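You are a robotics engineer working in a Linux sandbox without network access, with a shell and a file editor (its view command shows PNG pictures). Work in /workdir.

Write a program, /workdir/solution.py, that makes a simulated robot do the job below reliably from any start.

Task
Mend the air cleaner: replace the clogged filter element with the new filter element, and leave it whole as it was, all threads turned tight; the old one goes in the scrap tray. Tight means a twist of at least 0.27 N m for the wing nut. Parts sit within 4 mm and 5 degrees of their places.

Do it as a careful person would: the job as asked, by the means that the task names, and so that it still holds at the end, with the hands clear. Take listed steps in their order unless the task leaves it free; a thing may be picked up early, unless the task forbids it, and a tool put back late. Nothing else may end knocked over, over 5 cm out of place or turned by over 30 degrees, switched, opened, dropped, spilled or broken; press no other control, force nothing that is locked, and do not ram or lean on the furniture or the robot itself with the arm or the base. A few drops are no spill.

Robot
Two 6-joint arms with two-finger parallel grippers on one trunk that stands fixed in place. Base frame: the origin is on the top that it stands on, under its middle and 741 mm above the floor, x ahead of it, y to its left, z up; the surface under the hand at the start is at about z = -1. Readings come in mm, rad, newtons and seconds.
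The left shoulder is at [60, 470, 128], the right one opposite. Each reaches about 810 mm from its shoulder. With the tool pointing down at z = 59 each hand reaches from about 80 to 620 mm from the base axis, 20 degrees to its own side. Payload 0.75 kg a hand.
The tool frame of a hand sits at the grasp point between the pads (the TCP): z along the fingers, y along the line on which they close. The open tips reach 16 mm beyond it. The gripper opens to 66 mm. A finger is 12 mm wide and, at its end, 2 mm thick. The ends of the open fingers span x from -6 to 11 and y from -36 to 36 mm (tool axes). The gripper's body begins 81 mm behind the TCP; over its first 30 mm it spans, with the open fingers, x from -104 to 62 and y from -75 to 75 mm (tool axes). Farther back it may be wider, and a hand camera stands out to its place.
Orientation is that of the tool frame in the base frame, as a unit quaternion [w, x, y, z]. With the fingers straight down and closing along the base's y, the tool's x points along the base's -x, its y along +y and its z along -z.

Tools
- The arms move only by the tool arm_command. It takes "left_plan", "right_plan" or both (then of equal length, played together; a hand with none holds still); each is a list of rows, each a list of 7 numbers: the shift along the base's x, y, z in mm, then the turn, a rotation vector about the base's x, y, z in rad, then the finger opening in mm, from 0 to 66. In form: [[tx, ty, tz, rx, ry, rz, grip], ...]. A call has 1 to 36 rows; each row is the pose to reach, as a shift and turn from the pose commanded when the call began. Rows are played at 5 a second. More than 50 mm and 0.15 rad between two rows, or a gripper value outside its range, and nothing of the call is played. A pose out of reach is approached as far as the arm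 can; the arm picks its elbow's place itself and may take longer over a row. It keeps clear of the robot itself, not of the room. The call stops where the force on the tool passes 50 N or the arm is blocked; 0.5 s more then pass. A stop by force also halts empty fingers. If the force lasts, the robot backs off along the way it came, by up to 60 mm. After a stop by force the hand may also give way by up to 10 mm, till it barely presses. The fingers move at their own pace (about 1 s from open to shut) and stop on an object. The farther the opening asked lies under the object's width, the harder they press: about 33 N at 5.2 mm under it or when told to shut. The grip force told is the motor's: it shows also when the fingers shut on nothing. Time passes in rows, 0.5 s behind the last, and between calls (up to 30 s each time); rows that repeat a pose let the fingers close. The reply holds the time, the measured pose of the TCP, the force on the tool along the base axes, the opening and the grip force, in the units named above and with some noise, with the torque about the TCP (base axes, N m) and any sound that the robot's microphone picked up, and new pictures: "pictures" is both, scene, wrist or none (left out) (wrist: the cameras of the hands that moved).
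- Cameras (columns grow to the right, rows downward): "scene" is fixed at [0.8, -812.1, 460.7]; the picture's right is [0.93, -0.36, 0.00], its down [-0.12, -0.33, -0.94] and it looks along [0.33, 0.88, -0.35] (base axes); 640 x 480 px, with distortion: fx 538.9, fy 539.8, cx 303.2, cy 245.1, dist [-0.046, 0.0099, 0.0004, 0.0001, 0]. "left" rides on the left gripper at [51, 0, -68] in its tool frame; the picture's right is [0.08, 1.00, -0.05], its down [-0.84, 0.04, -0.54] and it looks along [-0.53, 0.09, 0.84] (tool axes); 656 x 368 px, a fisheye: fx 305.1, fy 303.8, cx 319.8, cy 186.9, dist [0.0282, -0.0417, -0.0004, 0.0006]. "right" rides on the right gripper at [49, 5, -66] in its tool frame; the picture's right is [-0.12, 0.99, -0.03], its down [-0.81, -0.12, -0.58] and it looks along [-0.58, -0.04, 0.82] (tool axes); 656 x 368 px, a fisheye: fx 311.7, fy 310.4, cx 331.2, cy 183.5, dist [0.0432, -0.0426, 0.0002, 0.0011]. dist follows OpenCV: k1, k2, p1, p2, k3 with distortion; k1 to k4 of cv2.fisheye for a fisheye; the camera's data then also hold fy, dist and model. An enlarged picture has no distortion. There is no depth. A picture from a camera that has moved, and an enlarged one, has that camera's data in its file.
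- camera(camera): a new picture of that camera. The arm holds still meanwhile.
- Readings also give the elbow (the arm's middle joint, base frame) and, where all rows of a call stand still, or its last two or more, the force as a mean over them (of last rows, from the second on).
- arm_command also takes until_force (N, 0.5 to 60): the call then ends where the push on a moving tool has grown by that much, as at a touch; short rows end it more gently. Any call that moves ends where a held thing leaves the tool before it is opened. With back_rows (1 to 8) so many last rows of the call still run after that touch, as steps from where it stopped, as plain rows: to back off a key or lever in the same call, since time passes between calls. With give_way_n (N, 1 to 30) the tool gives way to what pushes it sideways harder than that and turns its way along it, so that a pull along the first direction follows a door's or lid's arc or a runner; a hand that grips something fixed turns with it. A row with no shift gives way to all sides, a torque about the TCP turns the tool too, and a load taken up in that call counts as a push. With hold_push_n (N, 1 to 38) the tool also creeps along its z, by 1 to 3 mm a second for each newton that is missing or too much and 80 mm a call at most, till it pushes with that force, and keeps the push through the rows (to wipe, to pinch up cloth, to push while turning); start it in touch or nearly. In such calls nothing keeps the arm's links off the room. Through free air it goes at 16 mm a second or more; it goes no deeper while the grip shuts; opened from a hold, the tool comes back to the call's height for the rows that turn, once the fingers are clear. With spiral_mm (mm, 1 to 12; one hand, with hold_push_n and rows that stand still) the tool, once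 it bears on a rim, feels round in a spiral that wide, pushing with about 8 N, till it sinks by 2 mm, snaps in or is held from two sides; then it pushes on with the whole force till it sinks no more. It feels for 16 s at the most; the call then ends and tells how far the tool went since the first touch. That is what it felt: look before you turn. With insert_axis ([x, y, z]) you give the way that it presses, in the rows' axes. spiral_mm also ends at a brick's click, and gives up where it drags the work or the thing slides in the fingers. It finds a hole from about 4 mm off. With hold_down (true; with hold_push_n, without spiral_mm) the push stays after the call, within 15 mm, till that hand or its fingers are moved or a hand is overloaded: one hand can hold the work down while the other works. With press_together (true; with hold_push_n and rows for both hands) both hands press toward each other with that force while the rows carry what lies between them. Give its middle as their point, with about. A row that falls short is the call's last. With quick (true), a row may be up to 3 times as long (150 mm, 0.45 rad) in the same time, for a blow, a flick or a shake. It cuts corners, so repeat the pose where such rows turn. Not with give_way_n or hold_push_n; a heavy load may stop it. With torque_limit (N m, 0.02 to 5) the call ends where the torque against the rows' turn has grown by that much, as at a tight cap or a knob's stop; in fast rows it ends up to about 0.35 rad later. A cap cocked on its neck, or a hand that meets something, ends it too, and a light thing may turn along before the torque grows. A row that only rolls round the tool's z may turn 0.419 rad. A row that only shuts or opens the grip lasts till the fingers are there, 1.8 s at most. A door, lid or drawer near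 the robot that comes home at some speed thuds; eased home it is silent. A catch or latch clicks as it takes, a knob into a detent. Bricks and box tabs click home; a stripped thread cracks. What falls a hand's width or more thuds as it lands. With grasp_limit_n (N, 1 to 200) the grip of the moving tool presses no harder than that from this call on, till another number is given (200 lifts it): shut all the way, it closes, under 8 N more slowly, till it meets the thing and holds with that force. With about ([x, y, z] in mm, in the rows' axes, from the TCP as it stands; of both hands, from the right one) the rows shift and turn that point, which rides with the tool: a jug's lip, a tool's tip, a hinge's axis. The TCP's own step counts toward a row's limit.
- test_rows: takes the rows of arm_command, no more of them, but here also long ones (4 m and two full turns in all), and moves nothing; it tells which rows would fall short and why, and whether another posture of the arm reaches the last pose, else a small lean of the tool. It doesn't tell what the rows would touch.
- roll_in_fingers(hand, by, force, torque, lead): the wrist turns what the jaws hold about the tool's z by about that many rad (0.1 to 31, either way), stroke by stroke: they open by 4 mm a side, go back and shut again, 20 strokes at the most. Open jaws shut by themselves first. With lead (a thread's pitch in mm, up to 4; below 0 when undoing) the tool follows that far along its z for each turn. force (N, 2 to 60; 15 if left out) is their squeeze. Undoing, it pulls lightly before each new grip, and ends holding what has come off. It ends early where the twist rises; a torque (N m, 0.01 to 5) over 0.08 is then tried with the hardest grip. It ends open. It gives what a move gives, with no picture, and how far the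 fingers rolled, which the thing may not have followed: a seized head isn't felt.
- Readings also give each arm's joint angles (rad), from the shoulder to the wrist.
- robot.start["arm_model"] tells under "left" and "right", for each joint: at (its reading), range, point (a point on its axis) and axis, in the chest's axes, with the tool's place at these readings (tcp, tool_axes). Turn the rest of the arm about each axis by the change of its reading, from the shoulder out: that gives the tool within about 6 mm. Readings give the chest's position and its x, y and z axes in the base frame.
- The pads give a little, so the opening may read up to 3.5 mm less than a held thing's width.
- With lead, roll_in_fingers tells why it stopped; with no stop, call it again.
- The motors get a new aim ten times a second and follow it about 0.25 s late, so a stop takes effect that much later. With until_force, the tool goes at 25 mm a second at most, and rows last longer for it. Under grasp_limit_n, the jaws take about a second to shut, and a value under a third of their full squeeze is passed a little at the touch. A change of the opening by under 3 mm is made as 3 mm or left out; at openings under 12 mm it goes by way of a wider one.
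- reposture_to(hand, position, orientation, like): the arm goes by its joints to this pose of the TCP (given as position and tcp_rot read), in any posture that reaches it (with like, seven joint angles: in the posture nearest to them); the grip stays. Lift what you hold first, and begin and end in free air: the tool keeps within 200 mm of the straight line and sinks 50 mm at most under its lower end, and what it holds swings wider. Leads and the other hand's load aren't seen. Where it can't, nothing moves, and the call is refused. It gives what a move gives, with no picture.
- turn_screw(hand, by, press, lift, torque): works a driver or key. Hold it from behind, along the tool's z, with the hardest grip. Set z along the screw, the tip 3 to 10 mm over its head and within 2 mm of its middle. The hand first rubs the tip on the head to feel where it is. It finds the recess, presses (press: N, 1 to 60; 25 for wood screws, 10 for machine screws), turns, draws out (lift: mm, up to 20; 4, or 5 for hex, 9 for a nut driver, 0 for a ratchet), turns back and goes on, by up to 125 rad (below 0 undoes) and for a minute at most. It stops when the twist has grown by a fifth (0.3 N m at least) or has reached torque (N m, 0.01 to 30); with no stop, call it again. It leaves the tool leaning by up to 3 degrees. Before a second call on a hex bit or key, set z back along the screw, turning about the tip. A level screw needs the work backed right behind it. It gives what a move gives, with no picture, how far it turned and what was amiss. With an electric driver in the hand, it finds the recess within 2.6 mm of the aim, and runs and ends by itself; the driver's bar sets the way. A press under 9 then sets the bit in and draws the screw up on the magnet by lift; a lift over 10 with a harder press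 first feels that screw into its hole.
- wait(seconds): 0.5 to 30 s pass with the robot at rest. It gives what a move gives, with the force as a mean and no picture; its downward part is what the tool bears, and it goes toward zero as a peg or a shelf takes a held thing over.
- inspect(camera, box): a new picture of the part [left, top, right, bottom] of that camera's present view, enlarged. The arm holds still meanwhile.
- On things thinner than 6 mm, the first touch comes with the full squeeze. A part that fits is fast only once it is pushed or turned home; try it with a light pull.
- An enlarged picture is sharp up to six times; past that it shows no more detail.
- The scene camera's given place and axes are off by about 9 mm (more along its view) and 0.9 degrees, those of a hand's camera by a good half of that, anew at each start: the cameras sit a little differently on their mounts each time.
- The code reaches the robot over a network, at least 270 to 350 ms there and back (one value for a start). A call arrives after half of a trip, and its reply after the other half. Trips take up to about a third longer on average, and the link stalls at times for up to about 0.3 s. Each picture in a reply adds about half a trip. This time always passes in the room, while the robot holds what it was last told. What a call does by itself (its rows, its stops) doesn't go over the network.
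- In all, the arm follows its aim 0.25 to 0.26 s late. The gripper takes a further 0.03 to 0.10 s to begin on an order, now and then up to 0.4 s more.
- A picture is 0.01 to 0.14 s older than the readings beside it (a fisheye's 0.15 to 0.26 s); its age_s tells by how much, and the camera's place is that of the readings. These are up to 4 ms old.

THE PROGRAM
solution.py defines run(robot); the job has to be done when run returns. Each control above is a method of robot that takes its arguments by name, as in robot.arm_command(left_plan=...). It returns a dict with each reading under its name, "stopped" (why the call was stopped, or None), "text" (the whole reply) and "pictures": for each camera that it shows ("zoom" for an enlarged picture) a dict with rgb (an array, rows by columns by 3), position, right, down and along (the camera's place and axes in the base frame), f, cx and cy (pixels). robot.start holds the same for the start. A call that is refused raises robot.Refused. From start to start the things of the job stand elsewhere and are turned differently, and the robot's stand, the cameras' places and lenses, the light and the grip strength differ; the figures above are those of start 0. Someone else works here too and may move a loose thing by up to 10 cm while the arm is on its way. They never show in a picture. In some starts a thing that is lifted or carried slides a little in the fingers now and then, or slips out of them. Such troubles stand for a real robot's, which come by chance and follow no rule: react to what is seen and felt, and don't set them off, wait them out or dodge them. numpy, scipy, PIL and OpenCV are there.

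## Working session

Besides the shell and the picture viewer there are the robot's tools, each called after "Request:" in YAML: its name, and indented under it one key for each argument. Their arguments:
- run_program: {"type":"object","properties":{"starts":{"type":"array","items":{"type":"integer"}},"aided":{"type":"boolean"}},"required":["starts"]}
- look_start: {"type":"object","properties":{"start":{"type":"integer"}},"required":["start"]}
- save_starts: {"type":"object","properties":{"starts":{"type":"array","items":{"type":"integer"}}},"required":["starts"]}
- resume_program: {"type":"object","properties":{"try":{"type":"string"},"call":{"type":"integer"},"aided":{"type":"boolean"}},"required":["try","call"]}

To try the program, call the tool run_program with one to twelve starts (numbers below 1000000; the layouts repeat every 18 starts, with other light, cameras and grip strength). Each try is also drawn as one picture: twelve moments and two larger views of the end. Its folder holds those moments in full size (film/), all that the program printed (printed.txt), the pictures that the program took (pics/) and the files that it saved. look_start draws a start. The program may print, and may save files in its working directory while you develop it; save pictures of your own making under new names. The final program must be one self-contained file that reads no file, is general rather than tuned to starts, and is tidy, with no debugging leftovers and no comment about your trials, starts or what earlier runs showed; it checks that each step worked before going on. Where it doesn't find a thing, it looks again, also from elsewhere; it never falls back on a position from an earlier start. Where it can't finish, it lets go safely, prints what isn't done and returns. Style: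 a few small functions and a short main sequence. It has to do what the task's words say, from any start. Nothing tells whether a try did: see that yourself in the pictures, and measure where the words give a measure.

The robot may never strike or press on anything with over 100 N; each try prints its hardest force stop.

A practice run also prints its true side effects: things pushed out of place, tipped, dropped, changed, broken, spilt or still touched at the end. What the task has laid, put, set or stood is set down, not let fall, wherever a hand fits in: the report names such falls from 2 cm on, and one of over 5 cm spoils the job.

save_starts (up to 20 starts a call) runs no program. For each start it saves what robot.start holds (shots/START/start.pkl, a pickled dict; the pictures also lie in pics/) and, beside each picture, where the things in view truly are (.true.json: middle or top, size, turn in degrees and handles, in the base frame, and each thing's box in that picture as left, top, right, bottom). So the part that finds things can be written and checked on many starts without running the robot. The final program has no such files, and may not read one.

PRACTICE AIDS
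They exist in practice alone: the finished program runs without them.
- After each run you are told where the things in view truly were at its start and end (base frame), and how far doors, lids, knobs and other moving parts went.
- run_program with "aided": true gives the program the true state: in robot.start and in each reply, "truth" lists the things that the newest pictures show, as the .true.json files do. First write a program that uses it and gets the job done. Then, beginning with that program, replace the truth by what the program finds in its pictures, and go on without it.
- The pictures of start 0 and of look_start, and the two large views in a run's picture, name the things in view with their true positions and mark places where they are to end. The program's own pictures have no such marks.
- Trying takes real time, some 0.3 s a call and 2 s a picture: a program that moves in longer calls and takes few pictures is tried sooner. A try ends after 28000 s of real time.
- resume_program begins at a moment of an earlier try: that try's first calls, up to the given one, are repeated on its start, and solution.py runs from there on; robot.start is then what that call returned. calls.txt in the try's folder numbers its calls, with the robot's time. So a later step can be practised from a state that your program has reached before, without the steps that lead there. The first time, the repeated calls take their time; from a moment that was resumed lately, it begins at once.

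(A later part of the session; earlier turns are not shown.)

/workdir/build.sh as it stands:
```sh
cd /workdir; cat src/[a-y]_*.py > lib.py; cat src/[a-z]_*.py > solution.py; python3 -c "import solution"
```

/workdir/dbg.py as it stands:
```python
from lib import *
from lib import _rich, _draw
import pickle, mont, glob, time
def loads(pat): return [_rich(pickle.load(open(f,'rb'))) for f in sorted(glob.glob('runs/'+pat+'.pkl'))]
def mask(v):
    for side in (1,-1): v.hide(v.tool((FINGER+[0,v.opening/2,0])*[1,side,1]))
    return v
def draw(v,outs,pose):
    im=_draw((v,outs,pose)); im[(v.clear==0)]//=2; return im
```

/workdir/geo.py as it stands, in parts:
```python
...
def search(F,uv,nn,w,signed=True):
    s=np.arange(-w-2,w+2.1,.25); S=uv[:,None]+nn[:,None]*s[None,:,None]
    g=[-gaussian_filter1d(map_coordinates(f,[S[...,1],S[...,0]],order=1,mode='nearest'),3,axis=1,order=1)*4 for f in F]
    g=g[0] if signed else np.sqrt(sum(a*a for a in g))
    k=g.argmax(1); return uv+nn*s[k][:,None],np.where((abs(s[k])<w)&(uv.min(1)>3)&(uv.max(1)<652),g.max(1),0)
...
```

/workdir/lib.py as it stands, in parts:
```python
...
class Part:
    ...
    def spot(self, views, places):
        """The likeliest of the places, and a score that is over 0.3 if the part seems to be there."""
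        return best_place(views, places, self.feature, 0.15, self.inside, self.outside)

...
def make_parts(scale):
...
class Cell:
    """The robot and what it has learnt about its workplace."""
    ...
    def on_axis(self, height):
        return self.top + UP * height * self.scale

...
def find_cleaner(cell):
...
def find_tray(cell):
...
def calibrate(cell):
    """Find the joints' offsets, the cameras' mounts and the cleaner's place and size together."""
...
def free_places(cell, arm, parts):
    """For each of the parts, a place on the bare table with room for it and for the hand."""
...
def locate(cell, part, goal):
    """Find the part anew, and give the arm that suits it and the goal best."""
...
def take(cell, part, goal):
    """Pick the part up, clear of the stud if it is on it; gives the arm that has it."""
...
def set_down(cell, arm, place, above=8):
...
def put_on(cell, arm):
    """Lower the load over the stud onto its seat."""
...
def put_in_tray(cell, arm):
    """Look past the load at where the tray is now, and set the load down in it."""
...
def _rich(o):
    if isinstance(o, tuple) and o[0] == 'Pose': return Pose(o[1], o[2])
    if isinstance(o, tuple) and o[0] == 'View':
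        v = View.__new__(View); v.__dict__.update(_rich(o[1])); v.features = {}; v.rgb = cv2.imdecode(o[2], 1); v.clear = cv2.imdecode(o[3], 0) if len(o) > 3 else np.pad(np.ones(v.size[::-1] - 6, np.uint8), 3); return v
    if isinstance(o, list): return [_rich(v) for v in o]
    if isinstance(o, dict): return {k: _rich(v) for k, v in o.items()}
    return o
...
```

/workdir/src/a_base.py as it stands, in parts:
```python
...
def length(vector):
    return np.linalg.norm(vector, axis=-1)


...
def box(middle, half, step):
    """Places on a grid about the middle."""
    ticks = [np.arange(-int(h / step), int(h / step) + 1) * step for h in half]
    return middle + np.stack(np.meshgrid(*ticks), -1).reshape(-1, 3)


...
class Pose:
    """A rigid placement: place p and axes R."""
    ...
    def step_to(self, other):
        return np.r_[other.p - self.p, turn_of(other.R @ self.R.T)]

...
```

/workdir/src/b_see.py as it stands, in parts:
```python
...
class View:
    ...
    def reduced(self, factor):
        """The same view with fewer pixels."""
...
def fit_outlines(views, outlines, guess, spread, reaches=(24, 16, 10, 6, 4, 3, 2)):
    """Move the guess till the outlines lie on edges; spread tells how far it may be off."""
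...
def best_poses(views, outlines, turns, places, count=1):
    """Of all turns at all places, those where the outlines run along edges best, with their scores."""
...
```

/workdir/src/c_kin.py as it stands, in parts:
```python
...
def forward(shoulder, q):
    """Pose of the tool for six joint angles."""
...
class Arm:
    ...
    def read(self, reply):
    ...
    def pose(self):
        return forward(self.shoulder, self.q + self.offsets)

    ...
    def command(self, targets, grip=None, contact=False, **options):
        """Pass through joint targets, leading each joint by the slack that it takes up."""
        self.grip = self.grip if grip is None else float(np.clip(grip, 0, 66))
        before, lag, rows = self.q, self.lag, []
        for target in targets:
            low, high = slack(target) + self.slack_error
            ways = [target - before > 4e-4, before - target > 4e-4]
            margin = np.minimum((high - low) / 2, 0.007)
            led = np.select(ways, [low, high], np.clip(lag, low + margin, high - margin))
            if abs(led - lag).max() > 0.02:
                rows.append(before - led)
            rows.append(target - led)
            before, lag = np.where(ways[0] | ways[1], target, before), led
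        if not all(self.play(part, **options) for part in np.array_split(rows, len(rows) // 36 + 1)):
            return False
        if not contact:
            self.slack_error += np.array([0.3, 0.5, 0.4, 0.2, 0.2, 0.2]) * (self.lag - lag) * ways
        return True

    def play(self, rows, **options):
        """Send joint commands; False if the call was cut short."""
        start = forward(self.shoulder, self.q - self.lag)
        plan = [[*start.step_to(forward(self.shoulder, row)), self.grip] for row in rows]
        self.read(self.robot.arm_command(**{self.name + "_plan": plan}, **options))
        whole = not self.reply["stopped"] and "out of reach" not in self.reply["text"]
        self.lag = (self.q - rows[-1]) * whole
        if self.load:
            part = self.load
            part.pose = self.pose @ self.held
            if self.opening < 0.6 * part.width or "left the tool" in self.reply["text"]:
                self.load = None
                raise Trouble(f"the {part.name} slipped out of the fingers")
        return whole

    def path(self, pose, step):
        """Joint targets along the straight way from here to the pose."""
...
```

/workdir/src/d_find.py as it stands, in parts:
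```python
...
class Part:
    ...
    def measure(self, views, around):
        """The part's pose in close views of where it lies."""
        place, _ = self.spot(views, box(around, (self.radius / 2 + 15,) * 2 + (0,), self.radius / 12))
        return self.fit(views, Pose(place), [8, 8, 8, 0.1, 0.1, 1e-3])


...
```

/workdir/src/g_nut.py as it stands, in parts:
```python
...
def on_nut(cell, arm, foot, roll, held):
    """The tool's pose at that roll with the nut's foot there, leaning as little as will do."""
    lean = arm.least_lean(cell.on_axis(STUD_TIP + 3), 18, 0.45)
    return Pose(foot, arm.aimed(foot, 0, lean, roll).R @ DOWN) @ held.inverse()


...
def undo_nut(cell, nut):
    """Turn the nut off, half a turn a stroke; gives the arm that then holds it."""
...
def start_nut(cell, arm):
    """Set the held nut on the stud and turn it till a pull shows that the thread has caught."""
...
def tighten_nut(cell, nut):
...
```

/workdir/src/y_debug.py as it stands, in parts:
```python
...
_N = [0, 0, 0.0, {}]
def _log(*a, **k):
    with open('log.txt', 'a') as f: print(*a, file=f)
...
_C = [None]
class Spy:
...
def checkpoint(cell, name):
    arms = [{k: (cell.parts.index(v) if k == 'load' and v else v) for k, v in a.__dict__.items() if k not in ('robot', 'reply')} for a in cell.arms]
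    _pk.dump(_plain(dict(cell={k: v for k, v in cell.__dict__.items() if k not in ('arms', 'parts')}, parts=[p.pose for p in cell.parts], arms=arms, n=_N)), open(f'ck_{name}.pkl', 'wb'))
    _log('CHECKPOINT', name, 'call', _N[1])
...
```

View /tmp/m.jpg

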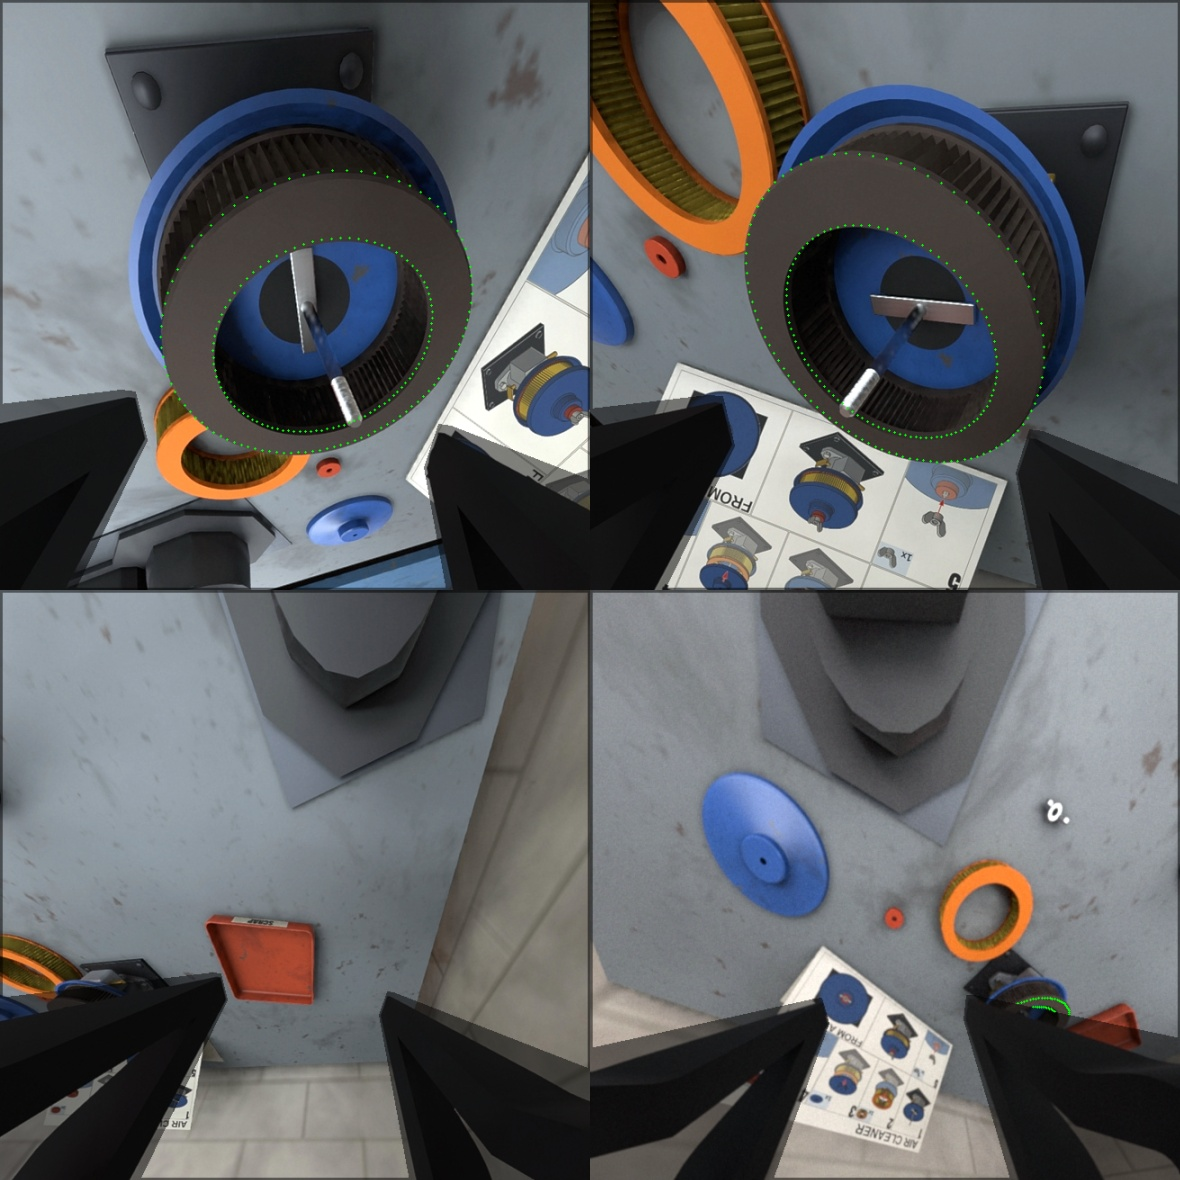

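```bash
cd /workdir && cat > t1.py <<'E'
from dbg import *
import re
cases=[]
for f in sorted(glob.glob('runs/014*/dbg/*measured*.pkl')):
    d=_rich(pickle.load(open(f,'rb'))) if 0 else loads(f[5:-4])[0]
    cases.append((f.split('measured_')[1][:3],[d['data']['view'],d['data']['keep']],d,f))
fs=sorted(glob.glob('runs/013_start13/dbg/*.pkl'))
for a,b in zip(fs,fs[1:]):
    if a[25:]==b[25:] and re.search('washer|lid|clogged|new',a):
        d=loads(a[5:-4])[0];e=loads(b[5:-4])[0]
        n={'was':'sea'}.get(a[25:28],a[25:28])
        cases.append((n,[mask(d['data']['view']),mask(e['data']['view'])],d,a))
rng=np.random.default_rng(0)
def measure(self,views,around):
    place,s=self.spot(views, box(around, (self.radius / 2 + 15,) * 2 + (0,), self.radius / 12))
    step=self.radius/36+0.4
    (guess,sc),=best_poses([v.reduced(3) for v in views],self.outlines,[np.eye(3)],box(place,(6*step,6*step,3*step),step))
    return fit_outlines(views,self.outlines,guess,[4,4,4,0.1,0.1,1e-3],(10,8,6,4,3,2)),s,sc
for n,vs,d,f in cases:
    parts={p.name[:3]:p for p in make_parts(d['cell']['scale'])}; p=parts[n]
    t=[t for k,t in d['truth'].items() if p.name.split()[0] in k][0]
    tp=np.r_[t['centre'][:2],t['foot_top_z'][0]]
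    for k in range(2):
        t0=time.time()
        fit,s,sc=measure(p,vs,tp+rng.normal(0,1,3)*[6,6,2])
        print(f[5:45],np.array([fit.match,s,sc]),fit.pose.p-tp,round(np.degrees(fit.pose.tilt),1),round(time.time()-t0,2))
E
python3 t1.py
```

```text
014_start13/dbg/021_measured_new_element [0.83 0.84 0.98] [ 5.   -1.22  1.07] 0.5 0.21
014_start13/dbg/021_measured_new_element [0.83 0.83 0.98] [ 4.99 -1.21  1.08] 0.4 0.11
014_start16/dbg/023_measured_new_element [0.88 0.9  0.98] [3.04 4.23 1.91] 0.6 0.14
014_start16/dbg/023_measured_new_element [0.88 0.87 0.98] [3.05 4.23 1.9 ] 0.6 0.12
014_start16/dbg/082_measured_sealing_was [0.78 0.98 0.74] [3.53 2.38 2.87] 1.0 0.12
014_start16/dbg/082_measured_sealing_was [0.77 1.   0.75] [3.53 2.38 2.87] 1.0 0.1
014_start16/dbg/090_measured_lid.pkl [0.85 1.   0.87] [3.47 2.13 1.71] 0.2 0.17
014_start16/dbg/090_measured_lid.pkl [0.85 1.   0.88] [3.47 2.12 1.72] 0.2 0.15
014_start16/dbg/098_measured_clogged_ele [0.66 0.42 0.82] [3.44 1.96 3.38] 0.3 0.16
014_start16/dbg/098_measured_clogged_ele [0.67 0.36 0.83] [3.44 1.95 3.37] 0.3 0.12
014_start5/dbg/022_measured_new_element. [0.95 0.86 0.98] [-0.17  0.31 -1.66] 0.3 0.17
014_start5/dbg/022_measured_new_element. [0.95 0.89 0.97] [-0.16  0.31 -1.67] 0.3 0.13
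014_start7/dbg/023_measured_new_element. [0.99 0.92 0.98] [3.73 4.51 1.26] 0.3 0.14
014_start7/dbg/023_measured_new_element. [0.99 0.89 0.98] [3.71 4.5  1.29] 0.3 0.12
013_start13/dbg/141_washer_seat.pkl [0.59 1.   0.74] [ 3.88 -0.4   2.96] 1.9 0.1
013_start13/dbg/141_washer_seat.pkl [0.61 1.   0.76] [ 3.88 -0.41  2.98] 1.9 0.07
013_start13/dbg/154_washer_table.pkl [0.73 1.   0.78] [4.8  0.67 0.91] 1.0 0.13
013_start13/dbg/154_washer_table.pkl [0.73 1.   0.79] [4.8  0.67 0.91] 1.0 0.07
013_start13/dbg/156_lid_seat.pkl [0.86 0.97 0.87] [ 4.92 -0.69  1.4 ] 0.3 0.18
013_start13/dbg/156_lid_seat.pkl [0.86 0.93 0.88] [ 4.92 -0.69  1.4 ] 0.3 0.15
013_start13/dbg/175_lid_table.pkl [0.86 0.91 0.91] [3.02 0.69 0.73] 0.3 0.15
013_start13/dbg/175_lid_table.pkl [0.85 0.91 0.9 ] [3.13 0.69 0.62] 0.4 0.15
013_start13/dbg/177_clogged_seat.pkl [0.73 0.55 0.91] [ 4.42 -1.77  2.59] 0.3 0.19
013_start13/dbg/177_clogged_seat.pkl [0.73 0.53 0.91] [ 4.42 -1.77  2.59] 0.3 0.13
013_start13/dbg/189_clogged_table.pkl [0.83 0.61 0.94] [ 4.87 -0.67  0.69] 0.3 0.14
013_start13/dbg/189_clogged_table.pkl [0.83 0.62 0.94] [ 4.87 -0.67  0.69] 0.3 0.14
013_start13/dbg/191_new.pkl [0.85 0.83 0.98] [ 4.99 -1.17  1.88] 0.3 0.14
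013_start13/dbg/191_new.pkl [0.85 0.91 0.98] [ 5.   -1.18  1.86] 0.3 0.12
```

```bash
cd /workdir && python3 - <<'E'
import re
def sub(f,a,b):
    s=open(f).read(); assert s.count(a)==1,(f,a,s.count(a)); open(f,'w').write(s.replace(a,b))
sub('src/d_find.py','''        return self.fit(views, Pose(place), [8, 8, 8, 0.1, 0.1, 1e-3])
''','''        step = self.radius / 36 + 0.4
        (guess, _), = best_poses([view.reduced(3) for view in views], self.outlines, [np.eye(3)],
                                 box(place, step * np.array([6, 6, 3]), step))
        return fit_outlines(views, self.outlines, guess, [4, 4, 4, 0.1, 0.1, 1e-3], (10, 8, 6, 4, 3, 2))
''')
sub('src/c_kin.py','''        if not all(self.play(part, **options) for part in np.array_split(rows, len(rows) // 36 + 1)):
            return False
''','''        rows = self.in_short_steps(rows)
        q0 = self.q
        if not all(self.play(part, **options) for part in np.array_split(rows, len(rows) // 36 + 1)):
            return False
        _trace(self, q0, targets, lag, contact)
''')
sub('src/c_kin.py','''    def play(self, rows, **options):
''','''    def in_short_steps(self, rows):
        short = [self.q - self.lag]
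        for row in rows:
            step = forward(self.shoulder, short[-1]).step_to(forward(self.shoulder, row))
            count = int(max(length(step[:3]) / 45, length(step[3:]) / 0.14)) + 1
            short += list(np.linspace(short[-1], row, count + 1)[1:])
        return short[1:]

    def play(self, rows, **options):
''')
open('src/y_debug.py','a').write('''def _trace(arm, q0, targets, lag, contact):
    with open('trace.pkl', 'ab') as f: _pk.dump(dict(call=_N[1], t=_N[2], arm=arm.name, q0=q0, targets=np.array(targets), q=arm.q, led=lag, lag=arm.lag, err=arm.slack_error.copy(), contact=contact, force=arm.reply[arm.name + '_wrist_force'], moment=arm.reply[arm.name + '_moment']), f)
def guarded(f):
    def g(robot):
        import traceback
        try: f(robot)
        except Exception as e: _log(traceback.format_exc()); print('FAILED', repr(e)[:200])
    return g
''')
open('ed.py','w').write('''def sub(f,a,b):
    f='/workdir/src/'+f; s=open(f).read(); assert s.count(a)==1,(f,a,s.count(a)); open(f,'w').write(s.replace(a,b))
def between(f,a,z,b):
    f='/workdir/src/'+f; s=open(f).read(); assert s.count(a)==1,(f,a,s.count(a)); i=s.index(a); j=s.index(z,i+1) if z else len(s); open(f,'w').write(s[:i]+b+s[j:])
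''')
E
cat > src/z_main.py <<'E'


@guarded
def run(robot):
    cell = _C[0] = Cell(Spy(robot))
    find_cleaner(cell)
    calibrate(cell)
    cell.parts = nut, washer, lid, old, new = make_parts(cell.scale)
    for part in (nut, washer, lid, old):
        part.pose = Pose(cell.on_axis(part.seat))
    find_tray(cell)
    locate(cell, new, cell.top); checkpoint(cell, "cal")
    arm = undo_nut(cell, nut); checkpoint(cell, "off")
    spots = free_places(cell, arm, [lid, washer, nut])
    set_down(cell, arm, spots[2])
    for part, spot in ((washer, spots[1]), (lid, spots[0])):
        set_down(cell, take(cell, part, spot), spot); checkpoint(cell, "parked_" + part.name[:3])
    put_in_tray(cell, take(cell, old, cell.tray)); checkpoint(cell, "scrapped")
    for part in (new, lid, washer):
        put_on(cell, take(cell, part, cell.on_axis(part.seat))); locate(cell, part, cell.top); checkpoint(cell, "on_" + part.name[:3])
    start_nut(cell, take(cell, nut, cell.top)); checkpoint(cell, "started")
    tighten_nut(cell, nut)
E
python3 - <<'E'
import sys; sys.path.insert(0,'/workdir')
from ed import *
sub('g_nut.py','18, 0.45)','18, 0.58)')
E
sh build.sh
```

```text
(no output)
```

Request:
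run_program:
  starts: [13,5,7,16]
  aided: true

```text
start 13: the program ran to its end; ended at 625 s after 339 calls; force stops 10, the hardest at 60 N; side effects: none; picture: runs/015_start13/film.png
truly, at the start (base frame, mm): new filter element middle [291.0, 294.0, 13.0], turned -26.0 degrees; air cleaner lid middle [271.0, -44.0, 123.0], turned -101.0 degrees; sealing washer middle [271.0, -44.0, 142.0], turned -101.0 degrees; wing nut middle [271.0, -44.0, 158.0], turned -101.0 degrees; clogged filter element middle [271.0, -44.0, 94.0], turned -101.0 degrees; scrap top [155.0, -241.0, -6.0], turned -94.0 degrees; scrap tray middle [155.0, -241.0, 6.0], turned -94.0 degrees; air cleaner leaflet middle [500.0, -346.0, 129.0], turned -100.0 degrees
truly, at the end (base frame, mm): new filter element middle [291.0, 294.0, 13.0], turned -26.0 degrees; air cleaner lid middle [270.0, -44.0, 123.0], turned -150.0 degrees; sealing washer middle [270.0, -44.0, 142.0], turned -140.0 degrees; wing nut middle [313.0, -57.0, 130.0], turned 148.0 degrees; clogged filter element middle [271.0, -44.0, 94.0], turned -101.0 degrees; scrap top [155.0, -241.0, -6.0], turned -94.0 degrees; scrap tray middle [155.0, -241.0, 6.0], turned -94.0 degrees; air cleaner leaflet middle [500.0, -346.0, 129.0], turned -100.0 degrees
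FAILED Trouble('the wing nut is not on its stud')

start 5: the program ran to its end; ended at 436 s after 241 calls; force stops 6, the hardest at 50 N; side effects: none; picture: runs/015_start5/film.png
truly, at the start (base frame, mm): new filter element middle [361.0, -309.0, 15.0], turned -83.0 degrees; air cleaner lid middle [399.0, 26.0, 120.0], turned -94.0 degrees; sealing washer middle [399.0, 26.0, 138.0], turned -94.0 degrees; wing nut middle [399.0, 26.0, 153.0], turned -112.0 degrees; clogged filter element middle [399.0, 26.0, 92.0], turned -94.0 degrees; scrap top [387.0, 379.0, -2.0], turned -90.0 degrees; scrap tray middle [387.0, 379.0, 11.0], turned -90.0 degrees; air cleaner leaflet middle [641.0, -74.0, 125.0], turned -84.0 degrees
truly, at the end (base frame, mm): new filter element middle [361.0, -309.0, 15.0], turned -83.0 degrees; air cleaner lid middle [400.0, 27.0, 120.0], turned -179.0 degrees; sealing washer middle [400.0, 26.0, 138.0], turned 56.0 degrees; wing nut middle [368.0, 56.0, 127.0], turned 106.0 degrees; clogged filter element middle [399.0, 26.0, 92.0], turned -94.0 degrees; scrap top [387.0, 379.0, -2.0], turned -90.0 degrees; air cleaner leaflet middle [641.0, -74.0, 125.0], turned -84.0 degrees; scrap tray middle [387.0, 379.0, 11.0], turned -90.0 degrees
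FAILED Trouble('the left arm was stopped on its way')

start 7: the program ran to its end; ended at 493 s after 250 calls; force stops 1, the hardest at 50 N; side effects: the hand isn't clear of ac nut; picture: runs/015_start7/film.png
truly, at the start (base frame, mm): new filter element middle [373.0, -368.0, 22.0], turned -1.0 degrees; air cleaner lid middle [384.0, -88.0, 135.0], turned -91.0 degrees; sealing washer middle [384.0, -88.0, 154.0], turned -91.0 degrees; wing nut middle [384.0, -88.0, 170.0], turned 16.0 degrees; clogged filter element middle [384.0, -88.0, 105.0], turned -91.0 degrees; scrap top [372.0, 229.0, 4.0], turned -97.0 degrees; scrap tray middle [372.0, 229.0, 15.0], turned -97.0 degrees
truly, at the end (base frame, mm): new filter element middle [373.0, -368.0, 22.0], turned -1.0 degrees; air cleaner lid middle [385.0, -89.0, 135.0], turned -94.0 degrees; sealing washer middle [385.0, -88.0, 154.0], turned -94.0 degrees; wing nut middle [380.0, -100.0, 169.0], turned 23.0 degrees; clogged filter element middle [384.0, -88.0, 105.0], turned -91.0 degrees; scrap top [372.0, 229.0, 4.0], turned -97.0 degrees; scrap tray middle [372.0, 229.0, 15.0], turned -97.0 degrees; air cleaner leaflet middle [695.0, -304.0, 130.0], turned -92.0 degrees
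FAILED Trouble('the wing nut is not on its stud')

start 16: the program ran to its end; ended at 649 s after 337 calls; force stops 3, the hardest at 70 N; side effects: none; picture: runs/015_start16/film.png
truly, at the start (base frame, mm): new filter element middle [215.0, -268.0, 19.0], turned -7.0 degrees; air cleaner lid middle [313.0, -126.0, 131.0], turned -101.0 degrees; sealing washer middle [313.0, -126.0, 150.0], turned -101.0 degrees; wing nut middle [313.0, -126.0, 166.0], turned -101.0 degrees; clogged filter element middle [313.0, -126.0, 102.0], turned -101.0 degrees; scrap top [359.0, 216.0, 1.0], turned -113.0 degrees; air cleaner leaflet middle [537.0, -349.0, 123.0], turned -113.0 degrees; scrap tray middle [359.0, 216.0, 13.0], turned -113.0 degrees
truly, at the end (base frame, mm): new filter element middle [215.0, -268.0, 19.0], turned -7.0 degrees; air cleaner lid middle [313.0, -125.0, 131.0], turned -155.0 degrees; sealing washer middle [313.0, -126.0, 150.0], turned -147.0 degrees; wing nut middle [-13.0, -314.0, 8.0], turned -139.0 degrees; clogged filter element middle [313.0, -124.0, 102.0], turned -142.0 degrees; scrap top [359.0, 216.0, 1.0], turned -113.0 degrees; air cleaner leaflet middle [537.0, -349.0, 123.0], turned -113.0 degrees; scrap tray middle [359.0, 216.0, 13.0], turned -113.0 degrees
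FAILED Trouble('the wing nut is not on its stud')
```

```bash
cd /workdir && for s in 16 7; do echo == $s; sed -n '/CHECKPOINT cal/,$p' runs/015_start$s/log.txt | grep -v "^  File\|^    [a-z^]" | sed 's/truth wing nut//; s/; the commanded.*//' | cut -c1-110 | grep -v "corrected [0-4]" | awk '{printf "%s%s", $0, (/^   \[|^    \[/?"\n":" | ")}' | cut -c1-330 | tail -32; done
```

```text
== 16
#33 c87 t164 nut 0.62 [0. 0. 0.] 27.5 |     [313.0, -126.0, 167.0] yaw 27.0 tilt 0 [157.0, 178.0]
#34 c95 t180   corrected 7 [-0.99 -1.62 -2.8  -1.09  0.47  0.21] | #35 c98 t183 gripped 26.8 0.46 | #36 c100 t185 nut 0.58 [0.8 0.  0. ] 27.5 |     [313.0, -126.0, 167.0] yaw 27.0 tilt 0 [157.0, 178.0]
#38 c106 t192 gripped 13.8 0.46 | #39 c108 t200 pull 3 4.54 -23.1 | #40 c109 t200 nut 0.51 [0.4 0.  1.4] 27.5 |     [313.0, -126.0, 168.0] yaw -152.0 tilt 0 [157.0, 179.0]
#41 c112 t204 nut 0.64 [0.  0.  0.7] 27.5 |     [313.0, -126.0, 168.0] yaw -152.0 tilt 0 [157.0, 179.0]
#42 c120 t220   corrected 7 [ 0.22 -2.01 -0.04 -0.72  0.44 -0.24] | #43 c123 t224 gripped 13.8 0.46 | #44 c125 t232 pull 3 5.27 -23.9 | #45 c126 t232 nut 0.5 [0.4 0.  1.4] 27.5 |     [313.0, -126.0, 169.0] yaw 28.0 tilt 0 [158.0, 179.0]
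#46 c129 t236 nut 0.62 [0.8 0.4 2.8] 27.5 |     [313.0, -126.0, 168.0] yaw 28.0 tilt 0 [158.0, 179.0]
#47 c136 t251   corrected 6 [-0.62 -0.94  0.59 -0.9   0.64 -0.22] | #48 c138 t254 gripped 13.8 0.46 |   ! c140 t263 stopped in row 3 (right hand): the held thing left the tool | #49 c140 t263 pull 3 17.12 -4.1 | #50 c141 t263 nut 0.39 [0.4 0.4 2.8] 33.8 |     [313.0, -126.0, 169.0] yaw -145.0 tilt 0 [158.0, 180.0]
#51 c145 t268 nut 0.48 [ 0.4 -0.4  2.1] 126.62 |     [313.0, -126.0, 169.0] yaw 129.0 tilt 0 [158.0, 180.0]
  ! c147 t279 stopped in row 20 (right hand): the force on the tool passed its limit at 52 N (the readings are |   ! c148 t281 None ['stops so far: 1, the hardest at 52 N'] |   ! c149 t283 None ['stops so far: 1, the hardest at 52 N'] |   ! c150 t284 None ['stops so far: 1, the hardest at 52 N'] |   ! c151 t285 None ['stops so f
  ! c160 t297 None ['stops so far: 1, the hardest at 52 N'] |   ! c161 t298 None ['stops so far: 1, the hardest at 52 N'] |   ! c162 t300 None ['stops so far: 1, the hardest at 52 N'] |   ! c163 t301 None ['stops so far: 1, the hardest at 52 N'] |   ! c164 t302 None ['stops so far: 1, the hardest at 52 N'] |   ! c165 t303 None [
  ! c175 t325 None ['stops so far: 1, the hardest at 52 N'] |   ! c176 t327 None ['stops so far: 1, the hardest at 52 N'] |   ! c177 t328 None ['stops so far: 1, the hardest at 52 N'] | #59 c178 t328 nut 0.59 [0.  0.  1.4] 139.23 |     [313.0, -126.0, 169.0] yaw 139.0 tilt 0 [158.0, 180.0]
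  ! c179 t332 stopped in row 9 (right hand): the force on the tool passed its limit at 70 N (the readings are  |   ! c180 t338 None ['stops so far: 2, the hardest at 70 N'] |   ! c181 t339 None ['right hand out of reach, approached as far as the arm can: row 1 (row 1: joint 6 at its e |   ! c182 t341 None ['right hand out of rea
  ! c194 t365 None ['stops so far: 2, the hardest at 70 N'] |   ! c195 t371 None ['stops so far: 2, the hardest at 70 N'] |   ! c196 t372 None ['stops so far: 2, the hardest at 70 N'] | #64 c197 t372 nut 0.11 [ 0.4 -0.4  2.8] 32.09 |     [313.0, -126.0, 169.0] yaw -150.0 tilt 0 [158.0, 180.0]
  ! c198 t374 None ['stops so far: 2, the hardest at 70 N'] |   ! c199 t380 None ['stops so far: 2, the hardest at 70 N'] | #65 c200 t380 nut 0.43 [0.  0.4 2.1] 91.67 |     [313.0, -126.0, 169.0] yaw 92.0 tilt 0 [158.0, 180.0]
  ! c201 t386 None ['stops so far: 2, the hardest at 70 N'] |   ! c202 t388 None ['stops so far: 2, the hardest at 70 N'] |   ! c203 t390 None ['stops so far: 2, the hardest at 70 N'] |   ! c204 t391 None ['stops so far: 2, the hardest at 70 N'] |   ! c205 t392 None ['stops so far: 2, the hardest at 70 N'] |   ! c206 t394 None [
  ! c221 t429 None ['stops so far: 2, the hardest at 70 N'] |   ! c222 t430 None ['stops so far: 2, the hardest at 70 N'] |   ! c223 t432 None ['stops so far: 2, the hardest at 70 N'] |   ! c224 t433 None ['stops so far: 2, the hardest at 70 N'] |   ! c225 t434 None ['stops so far: 2, the hardest at 70 N'] |   ! c226 t436 None [
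  ! c237 t456 None ['stops so far: 2, the hardest at 70 N'] |   ! c238 t458 None ['stops so far: 2, the hardest at 70 N'] | #74 c239 t458 nut 0.66 [-0.4  0.   2.1] 27.5 |     [313.0, -126.0, 170.0] yaw 28.0 tilt 0 [159.0, 180.0]
  ! c240 t465 None ['stops so far: 2, the hardest at 70 N'] |   ! c241 t466 None ['stops so far: 2, the hardest at 70 N'] |   ! c242 t467 None ['stops so far: 2, the hardest at 70 N'] |   ! c243 t468 None ['stops so far: 2, the hardest at 70 N'] |   ! c244 t470 None ['stops so far: 2, the hardest at 70 N'] |   ! c245 t471 None [
  ! c254 t488 None ['stops so far: 2, the hardest at 70 N'] |   ! c255 t490 None ['stops so far: 2, the hardest at 70 N'] | #79 c256 t490 nut 0.66 [ 0.  -0.4  2.8] 27.5 |     [313.0, -126.0, 170.0] yaw -152.0 tilt 0 [159.0, 181.0]
  ! c257 t497 None ['stops so far: 2, the hardest at 70 N'] |   ! c258 t499 None ['stops so far: 2, the hardest at 70 N'] |   ! c259 t500 None ['stops so far: 2, the hardest at 70 N'] |   ! c260 t501 None ['stops so far: 2, the hardest at 70 N'] |   ! c261 t502 None ['stops so far: 2, the hardest at 70 N'] |   ! c262 t503 None [
  ! c270 t520 stopped in row 7 (right hand): the held thing left the tool |   ! c271 t522 None ['stops so far: 2, the hardest at 70 N'] |   ! c272 t523 None ['stops so far: 2, the hardest at 70 N'] | #84 c273 t523 nut 0.59 [ 0.4 -0.4  3.5] 105.42 |     [313.0, -126.0, 171.0] yaw 106.0 tilt 0 [160.0, 182.0]
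  ! c274 t529 None ['stops so far: 2, the hardest at 70 N'] |   ! c275 t534 None ['stops so far: 2, the hardest at 70 N'] |   ! c276 t536 None ['stops so far: 2, the hardest at 70 N'] |   ! c277 t537 None ['stops so far: 2, the hardest at 70 N'] |   ! c278 t538 None ['stops so far: 2, the hardest at 70 N'] |   ! c279 t540 None [
  ! c289 t559 None ['stops so far: 3, the hardest at 70 N'] |   ! c290 t560 None ['stops so far: 3, the hardest at 70 N'] |   ! c291 t561 None ['stops so far: 3, the hardest at 70 N'] | #89 c292 t561 nut 0.12 [ 0.8 -0.4  6.3] 57.87 |     [313.0, -126.0, 171.0] yaw -117.0 tilt 0 [160.0, 182.0]
  ! c293 t563 None ['stops so far: 3, the hardest at 70 N'] |   ! c294 t565 None ['stops so far: 3, the hardest at 70 N'] | #90 c295 t565 nut 0.61 [0.  0.  3.5] 62.45 |     [313.0, -126.0, 171.0] yaw -117.0 tilt 0 [160.0, 182.0]
  ! c296 t567 None ['stops so far: 3, the hardest at 70 N'] |   ! c297 t569 None ['stops so far: 3, the hardest at 70 N'] |   ! c298 t570 None ['stops so far: 3, the hardest at 70 N'] |   ! c299 t572 None ['stops so far: 3, the hardest at 70 N'] |   ! c300 t573 None ['stops so far: 3, the hardest at 70 N'] |   ! c301 t574 None [
  ! c310 t592 None ['stops so far: 3, the hardest at 70 N'] |   ! c311 t594 None ['stops so far: 3, the hardest at 70 N'] | #95 c312 t594 nut 0.65 [0.  0.  2.8] 160.43 |     [313.0, -125.0, 172.0] yaw 161.0 tilt 0 [161.0, 183.0]
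  ! c313 t599 None ['stops so far: 3, the hardest at 70 N'] |   ! c314 t604 None ['stops so far: 3, the hardest at 70 N'] |   ! c315 t606 None ['stops so far: 3, the hardest at 70 N'] |   ! c316 t607 None ['stops so far: 3, the hardest at 70 N'] |   ! c317 t608 None ['stops so far: 3, the hardest at 70 N'] |   ! c318 t610 None [
  ! c329 t632 None ['stops so far: 3, the hardest at 70 N'] |   ! c330 t633 None ['stops so far: 3, the hardest at 70 N'] | #100 c331 t633 nut 0.06 [0. 0. 0.] 160.43 |     [-13.0, -314.0, 8.0] yaw -139.0 tilt 180 [-3.0, 19.0]
  ! c332 t640 None ['stops so far: 3, the hardest at 70 N'] | #101 c333 t640 nut 0.09 [0.8 0.8 8.4] 46.98 |     [-13.0, -314.0, 8.0] yaw -139.0 tilt 180 [-3.0, 19.0]
  ! c334 t643 None ['stops so far: 3, the hardest at 70 N'] | #102 c335 t643 nut 0.06 [0.4 0.  0. ] 128.34 |     [-13.0, -314.0, 8.0] yaw -139.0 tilt 180 [-3.0, 19.0]
  ! c336 t648 None ['stops so far: 3, the hardest at 70 N'] | #103 c337 t648 nut 0.08 [0.4 0.8 8.4] 97.4 |     [-13.0, -314.0, 8.0] yaw -139.0 tilt 180 [-3.0, 19.0]
Traceback (most recent call last): |          ~^^^^^^^ |     ~~~~~~~~~~~~~~^^^^^^^^^^^^^^^^ | <run_path>.Trouble: the wing nut is not on its stud |  | 
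== 7
CHECKPOINT cal call 51 | #24 c54 t93 nut 0.53 [0.  0.  0.7] 18.33 |     [384.0, -88.0, 170.0] yaw 16.0 tilt 0 [159.0, 181.0]
#25 c63 t105   corrected 7 [-0.46 -0.09  1.62 -0.51  0.9  -0.07] | #26 c66 t108 gripped 13.9 0.55 | #27 c70 t120 pull 8 6.1 3.3 | #28 c71 t120 nut 0.56 [-0.4  0.  -0.7] 24.06 |     [384.0, -88.0, 170.0] yaw -156.0 tilt 0 [159.0, 181.0]
#29 c74 t124 nut 0.7 [ 0.  0. -0.] 24.64 |     [384.0, -88.0, 170.0] yaw -157.0 tilt 0 [159.0, 181.0]
#31 c79 t136 gripped 13.9 0.44 | #32 c83 t148 pull 8 4.38 -18.3 | #33 c84 t148 nut 0.57 [0.4 0.  1.4] 25.78 |     [384.0, -88.0, 171.0] yaw 24.0 tilt 0 [160.0, 182.0]
#34 c87 t152 nut 0.67 [0.4 0.  1.4] 25.78 |     [384.0, -88.0, 171.0] yaw 24.0 tilt 0 [160.0, 182.0]
#36 c94 t166 gripped 13.9 0.42 | #37 c96 t174 pull 3 0.49 -15.6 | #38 c99 t177 nut 0.62 [0.4 0.  2.1] 24.64 |     [384.0, -88.0, 171.0] yaw -156.0 tilt 0 [160.0, 182.0]
#40 c105 t190 gripped 13.9 0.44 | #41 c109 t201 pull 8 4.67 1.3 | #42 c110 t201 nut 0.58 [0.  0.  1.4] 25.78 |     [384.0, -88.0, 172.0] yaw 24.0 tilt 0 [161.0, 183.0]
#43 c113 t206 nut 0.66 [0.  0.  2.1] 25.78 |     [384.0, -88.0, 172.0] yaw 25.0 tilt 0 [161.0, 183.0]
#44 c119 t218   corrected 5 [-0.04 -0.07  0.38 -0.84  0.34  0.06] | #45 c121 t221 gripped 13.9 0.42 | #46 c125 t232 pull 8 9.32 5.2 | #47 c126 t232 nut 0.43 [0.4 0.4 4.2] 24.64 |     [384.0, -88.0, 172.0] yaw -156.0 tilt 0 [161.0, 183.0]
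#48 c129 t236 nut 0.65 [0.4 0.  2.8] 24.64 |     [384.0, -88.0, 172.0] yaw -156.0 tilt 0 [161.0, 183.0]
#49 c137 t253   corrected 7 [-0.93 -1.96 -0.01 -0.9   1.13 -0.04] | #50 c140 t257 gripped 14.3 0.44 |   ! c141 t263 stopped in row 26 (right hand): the held thing left the tool | #51 c143 t266 pull 5.5 32.21 8.7 | #52 c144 t266 nut 0.34 [ 0.  -0.4  2.8] 13.75 |     [384.0, -88.0, 173.0] yaw -22.0 tilt 0 [162.0, 184.0]
#53 c147 t273 nut 0.61 [0.  0.  3.5] 160.43 |     [384.0, -88.0, 173.0] yaw -22.0 tilt 0 [162.0, 184.0]
#54 c155 t292   corrected 7 [ 5.78  1.13 -0.74  1.04 -1.   -0.1 ] | #55 c158 t296 gripped 13.9 1.22 |   ! c159 t303 stopped in row 32 (right hand): the force on the tool passed its limit at 50 N (the readings are |   ! c160 t304 None ['stops so far: 1, the hardest at 50 N'] | #56 c160 t304 pull 3 18.21 1.6 | #57 c161 t304 nut 0.
  ! c162 t308 None ['stops so far: 1, the hardest at 50 N'] |   ! c163 t310 None ['stops so far: 1, the hardest at 50 N'] | #58 c164 t310 nut 0.58 [0.  0.  4.9] 169.6 |     [384.0, -88.0, 173.0] yaw 168.0 tilt 0 [162.0, 184.0]
  ! c165 t317 None ['stops so far: 1, the hardest at 50 N'] |   ! c166 t319 None ['stops so far: 1, the hardest at 50 N'] |   ! c167 t320 None ['stops so far: 1, the hardest at 50 N'] |   ! c168 t322 None ['stops so far: 1, the hardest at 50 N'] |   ! c169 t324 None ['stops so far: 1, the hardest at 50 N'] |   ! c170 t326 None [
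  ! c182 t355 None ['stops so far: 1, the hardest at 50 N'] |   ! c183 t356 None ['stops so far: 1, the hardest at 50 N'] |   ! c184 t358 None ['stops so far: 1, the hardest at 50 N'] |   ! c185 t359 None ['stops so far: 1, the hardest at 50 N'] |   ! c186 t360 None ['stops so far: 1, the hardest at 50 N'] |   ! c187 t362 None [
  ! c197 t387 None ['stops so far: 1, the hardest at 50 N'] |   ! c198 t389 None ['stops so far: 1, the hardest at 50 N'] |   ! c199 t390 None ['stops so far: 1, the hardest at 50 N'] |   ! c200 t391 None ['stops so far: 1, the hardest at 50 N'] |   ! c201 t392 None ['stops so far: 1, the hardest at 50 N'] |   ! c202 t393 None [
  ! c215 t422 None ['stops so far: 1, the hardest at 50 N'] |   ! c216 t424 None ['stops so far: 1, the hardest at 50 N'] |   ! c217 t425 None ['stops so far: 1, the hardest at 50 N'] |   ! c218 t426 None ['stops so far: 1, the hardest at 50 N'] | #72 c218 t426 gripped 13.9 0.44 |   ! c219 t433 None ['stops so far: 1, the hardes
  ! c227 t450 None ['stops so far: 1, the hardest at 50 N'] |   ! c228 t452 None ['stops so far: 1, the hardest at 50 N'] |   ! c229 t453 None ['stops so far: 1, the hardest at 50 N'] |   ! c230 t454 None ['stops so far: 1, the hardest at 50 N'] |   ! c231 t455 None ['stops so far: 1, the hardest at 50 N'] |   ! c232 t456 None [
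  ! c242 t474 None ['stops so far: 1, the hardest at 50 N'] |   ! c243 t477 None ['stops so far: 1, the hardest at 50 N'] | #79 c244 t477 nut 0.09 [ 0.4 -0.8  3.5] 37.82 |     [380.0, -100.0, 169.0] yaw 23.0 tilt 0 [158.0, 180.0]
  ! c245 t483 None ['stops so far: 1, the hardest at 50 N'] | #80 c246 t483 nut 0.12 [-0.8  0.8  2.1] 77.92 |     [380.0, -100.0, 169.0] yaw 23.0 tilt 0 [158.0, 180.0]
  ! c247 t487 None ['stops so far: 1, the hardest at 50 N'] | #81 c248 t487 nut 0.18 [ 0.8 -0.8 11.9] 165.01 |     [380.0, -100.0, 169.0] yaw 23.0 tilt 0 [158.0, 180.0]
  ! c249 t492 None ['stops so far: 1, the hardest at 50 N'] | #82 c250 t492 nut 0.09 [-0.4  0.8  7. ] 80.79 |     [380.0, -100.0, 169.0] yaw 23.0 tilt 0 [158.0, 180.0]
Traceback (most recent call last): |          ~^^^^^^^ |     ~~~~~~~~~~~~~~^^^^^^^^^^^^^^^^ | <run_path>.Trouble: the wing nut is not on its stud |  | 
```

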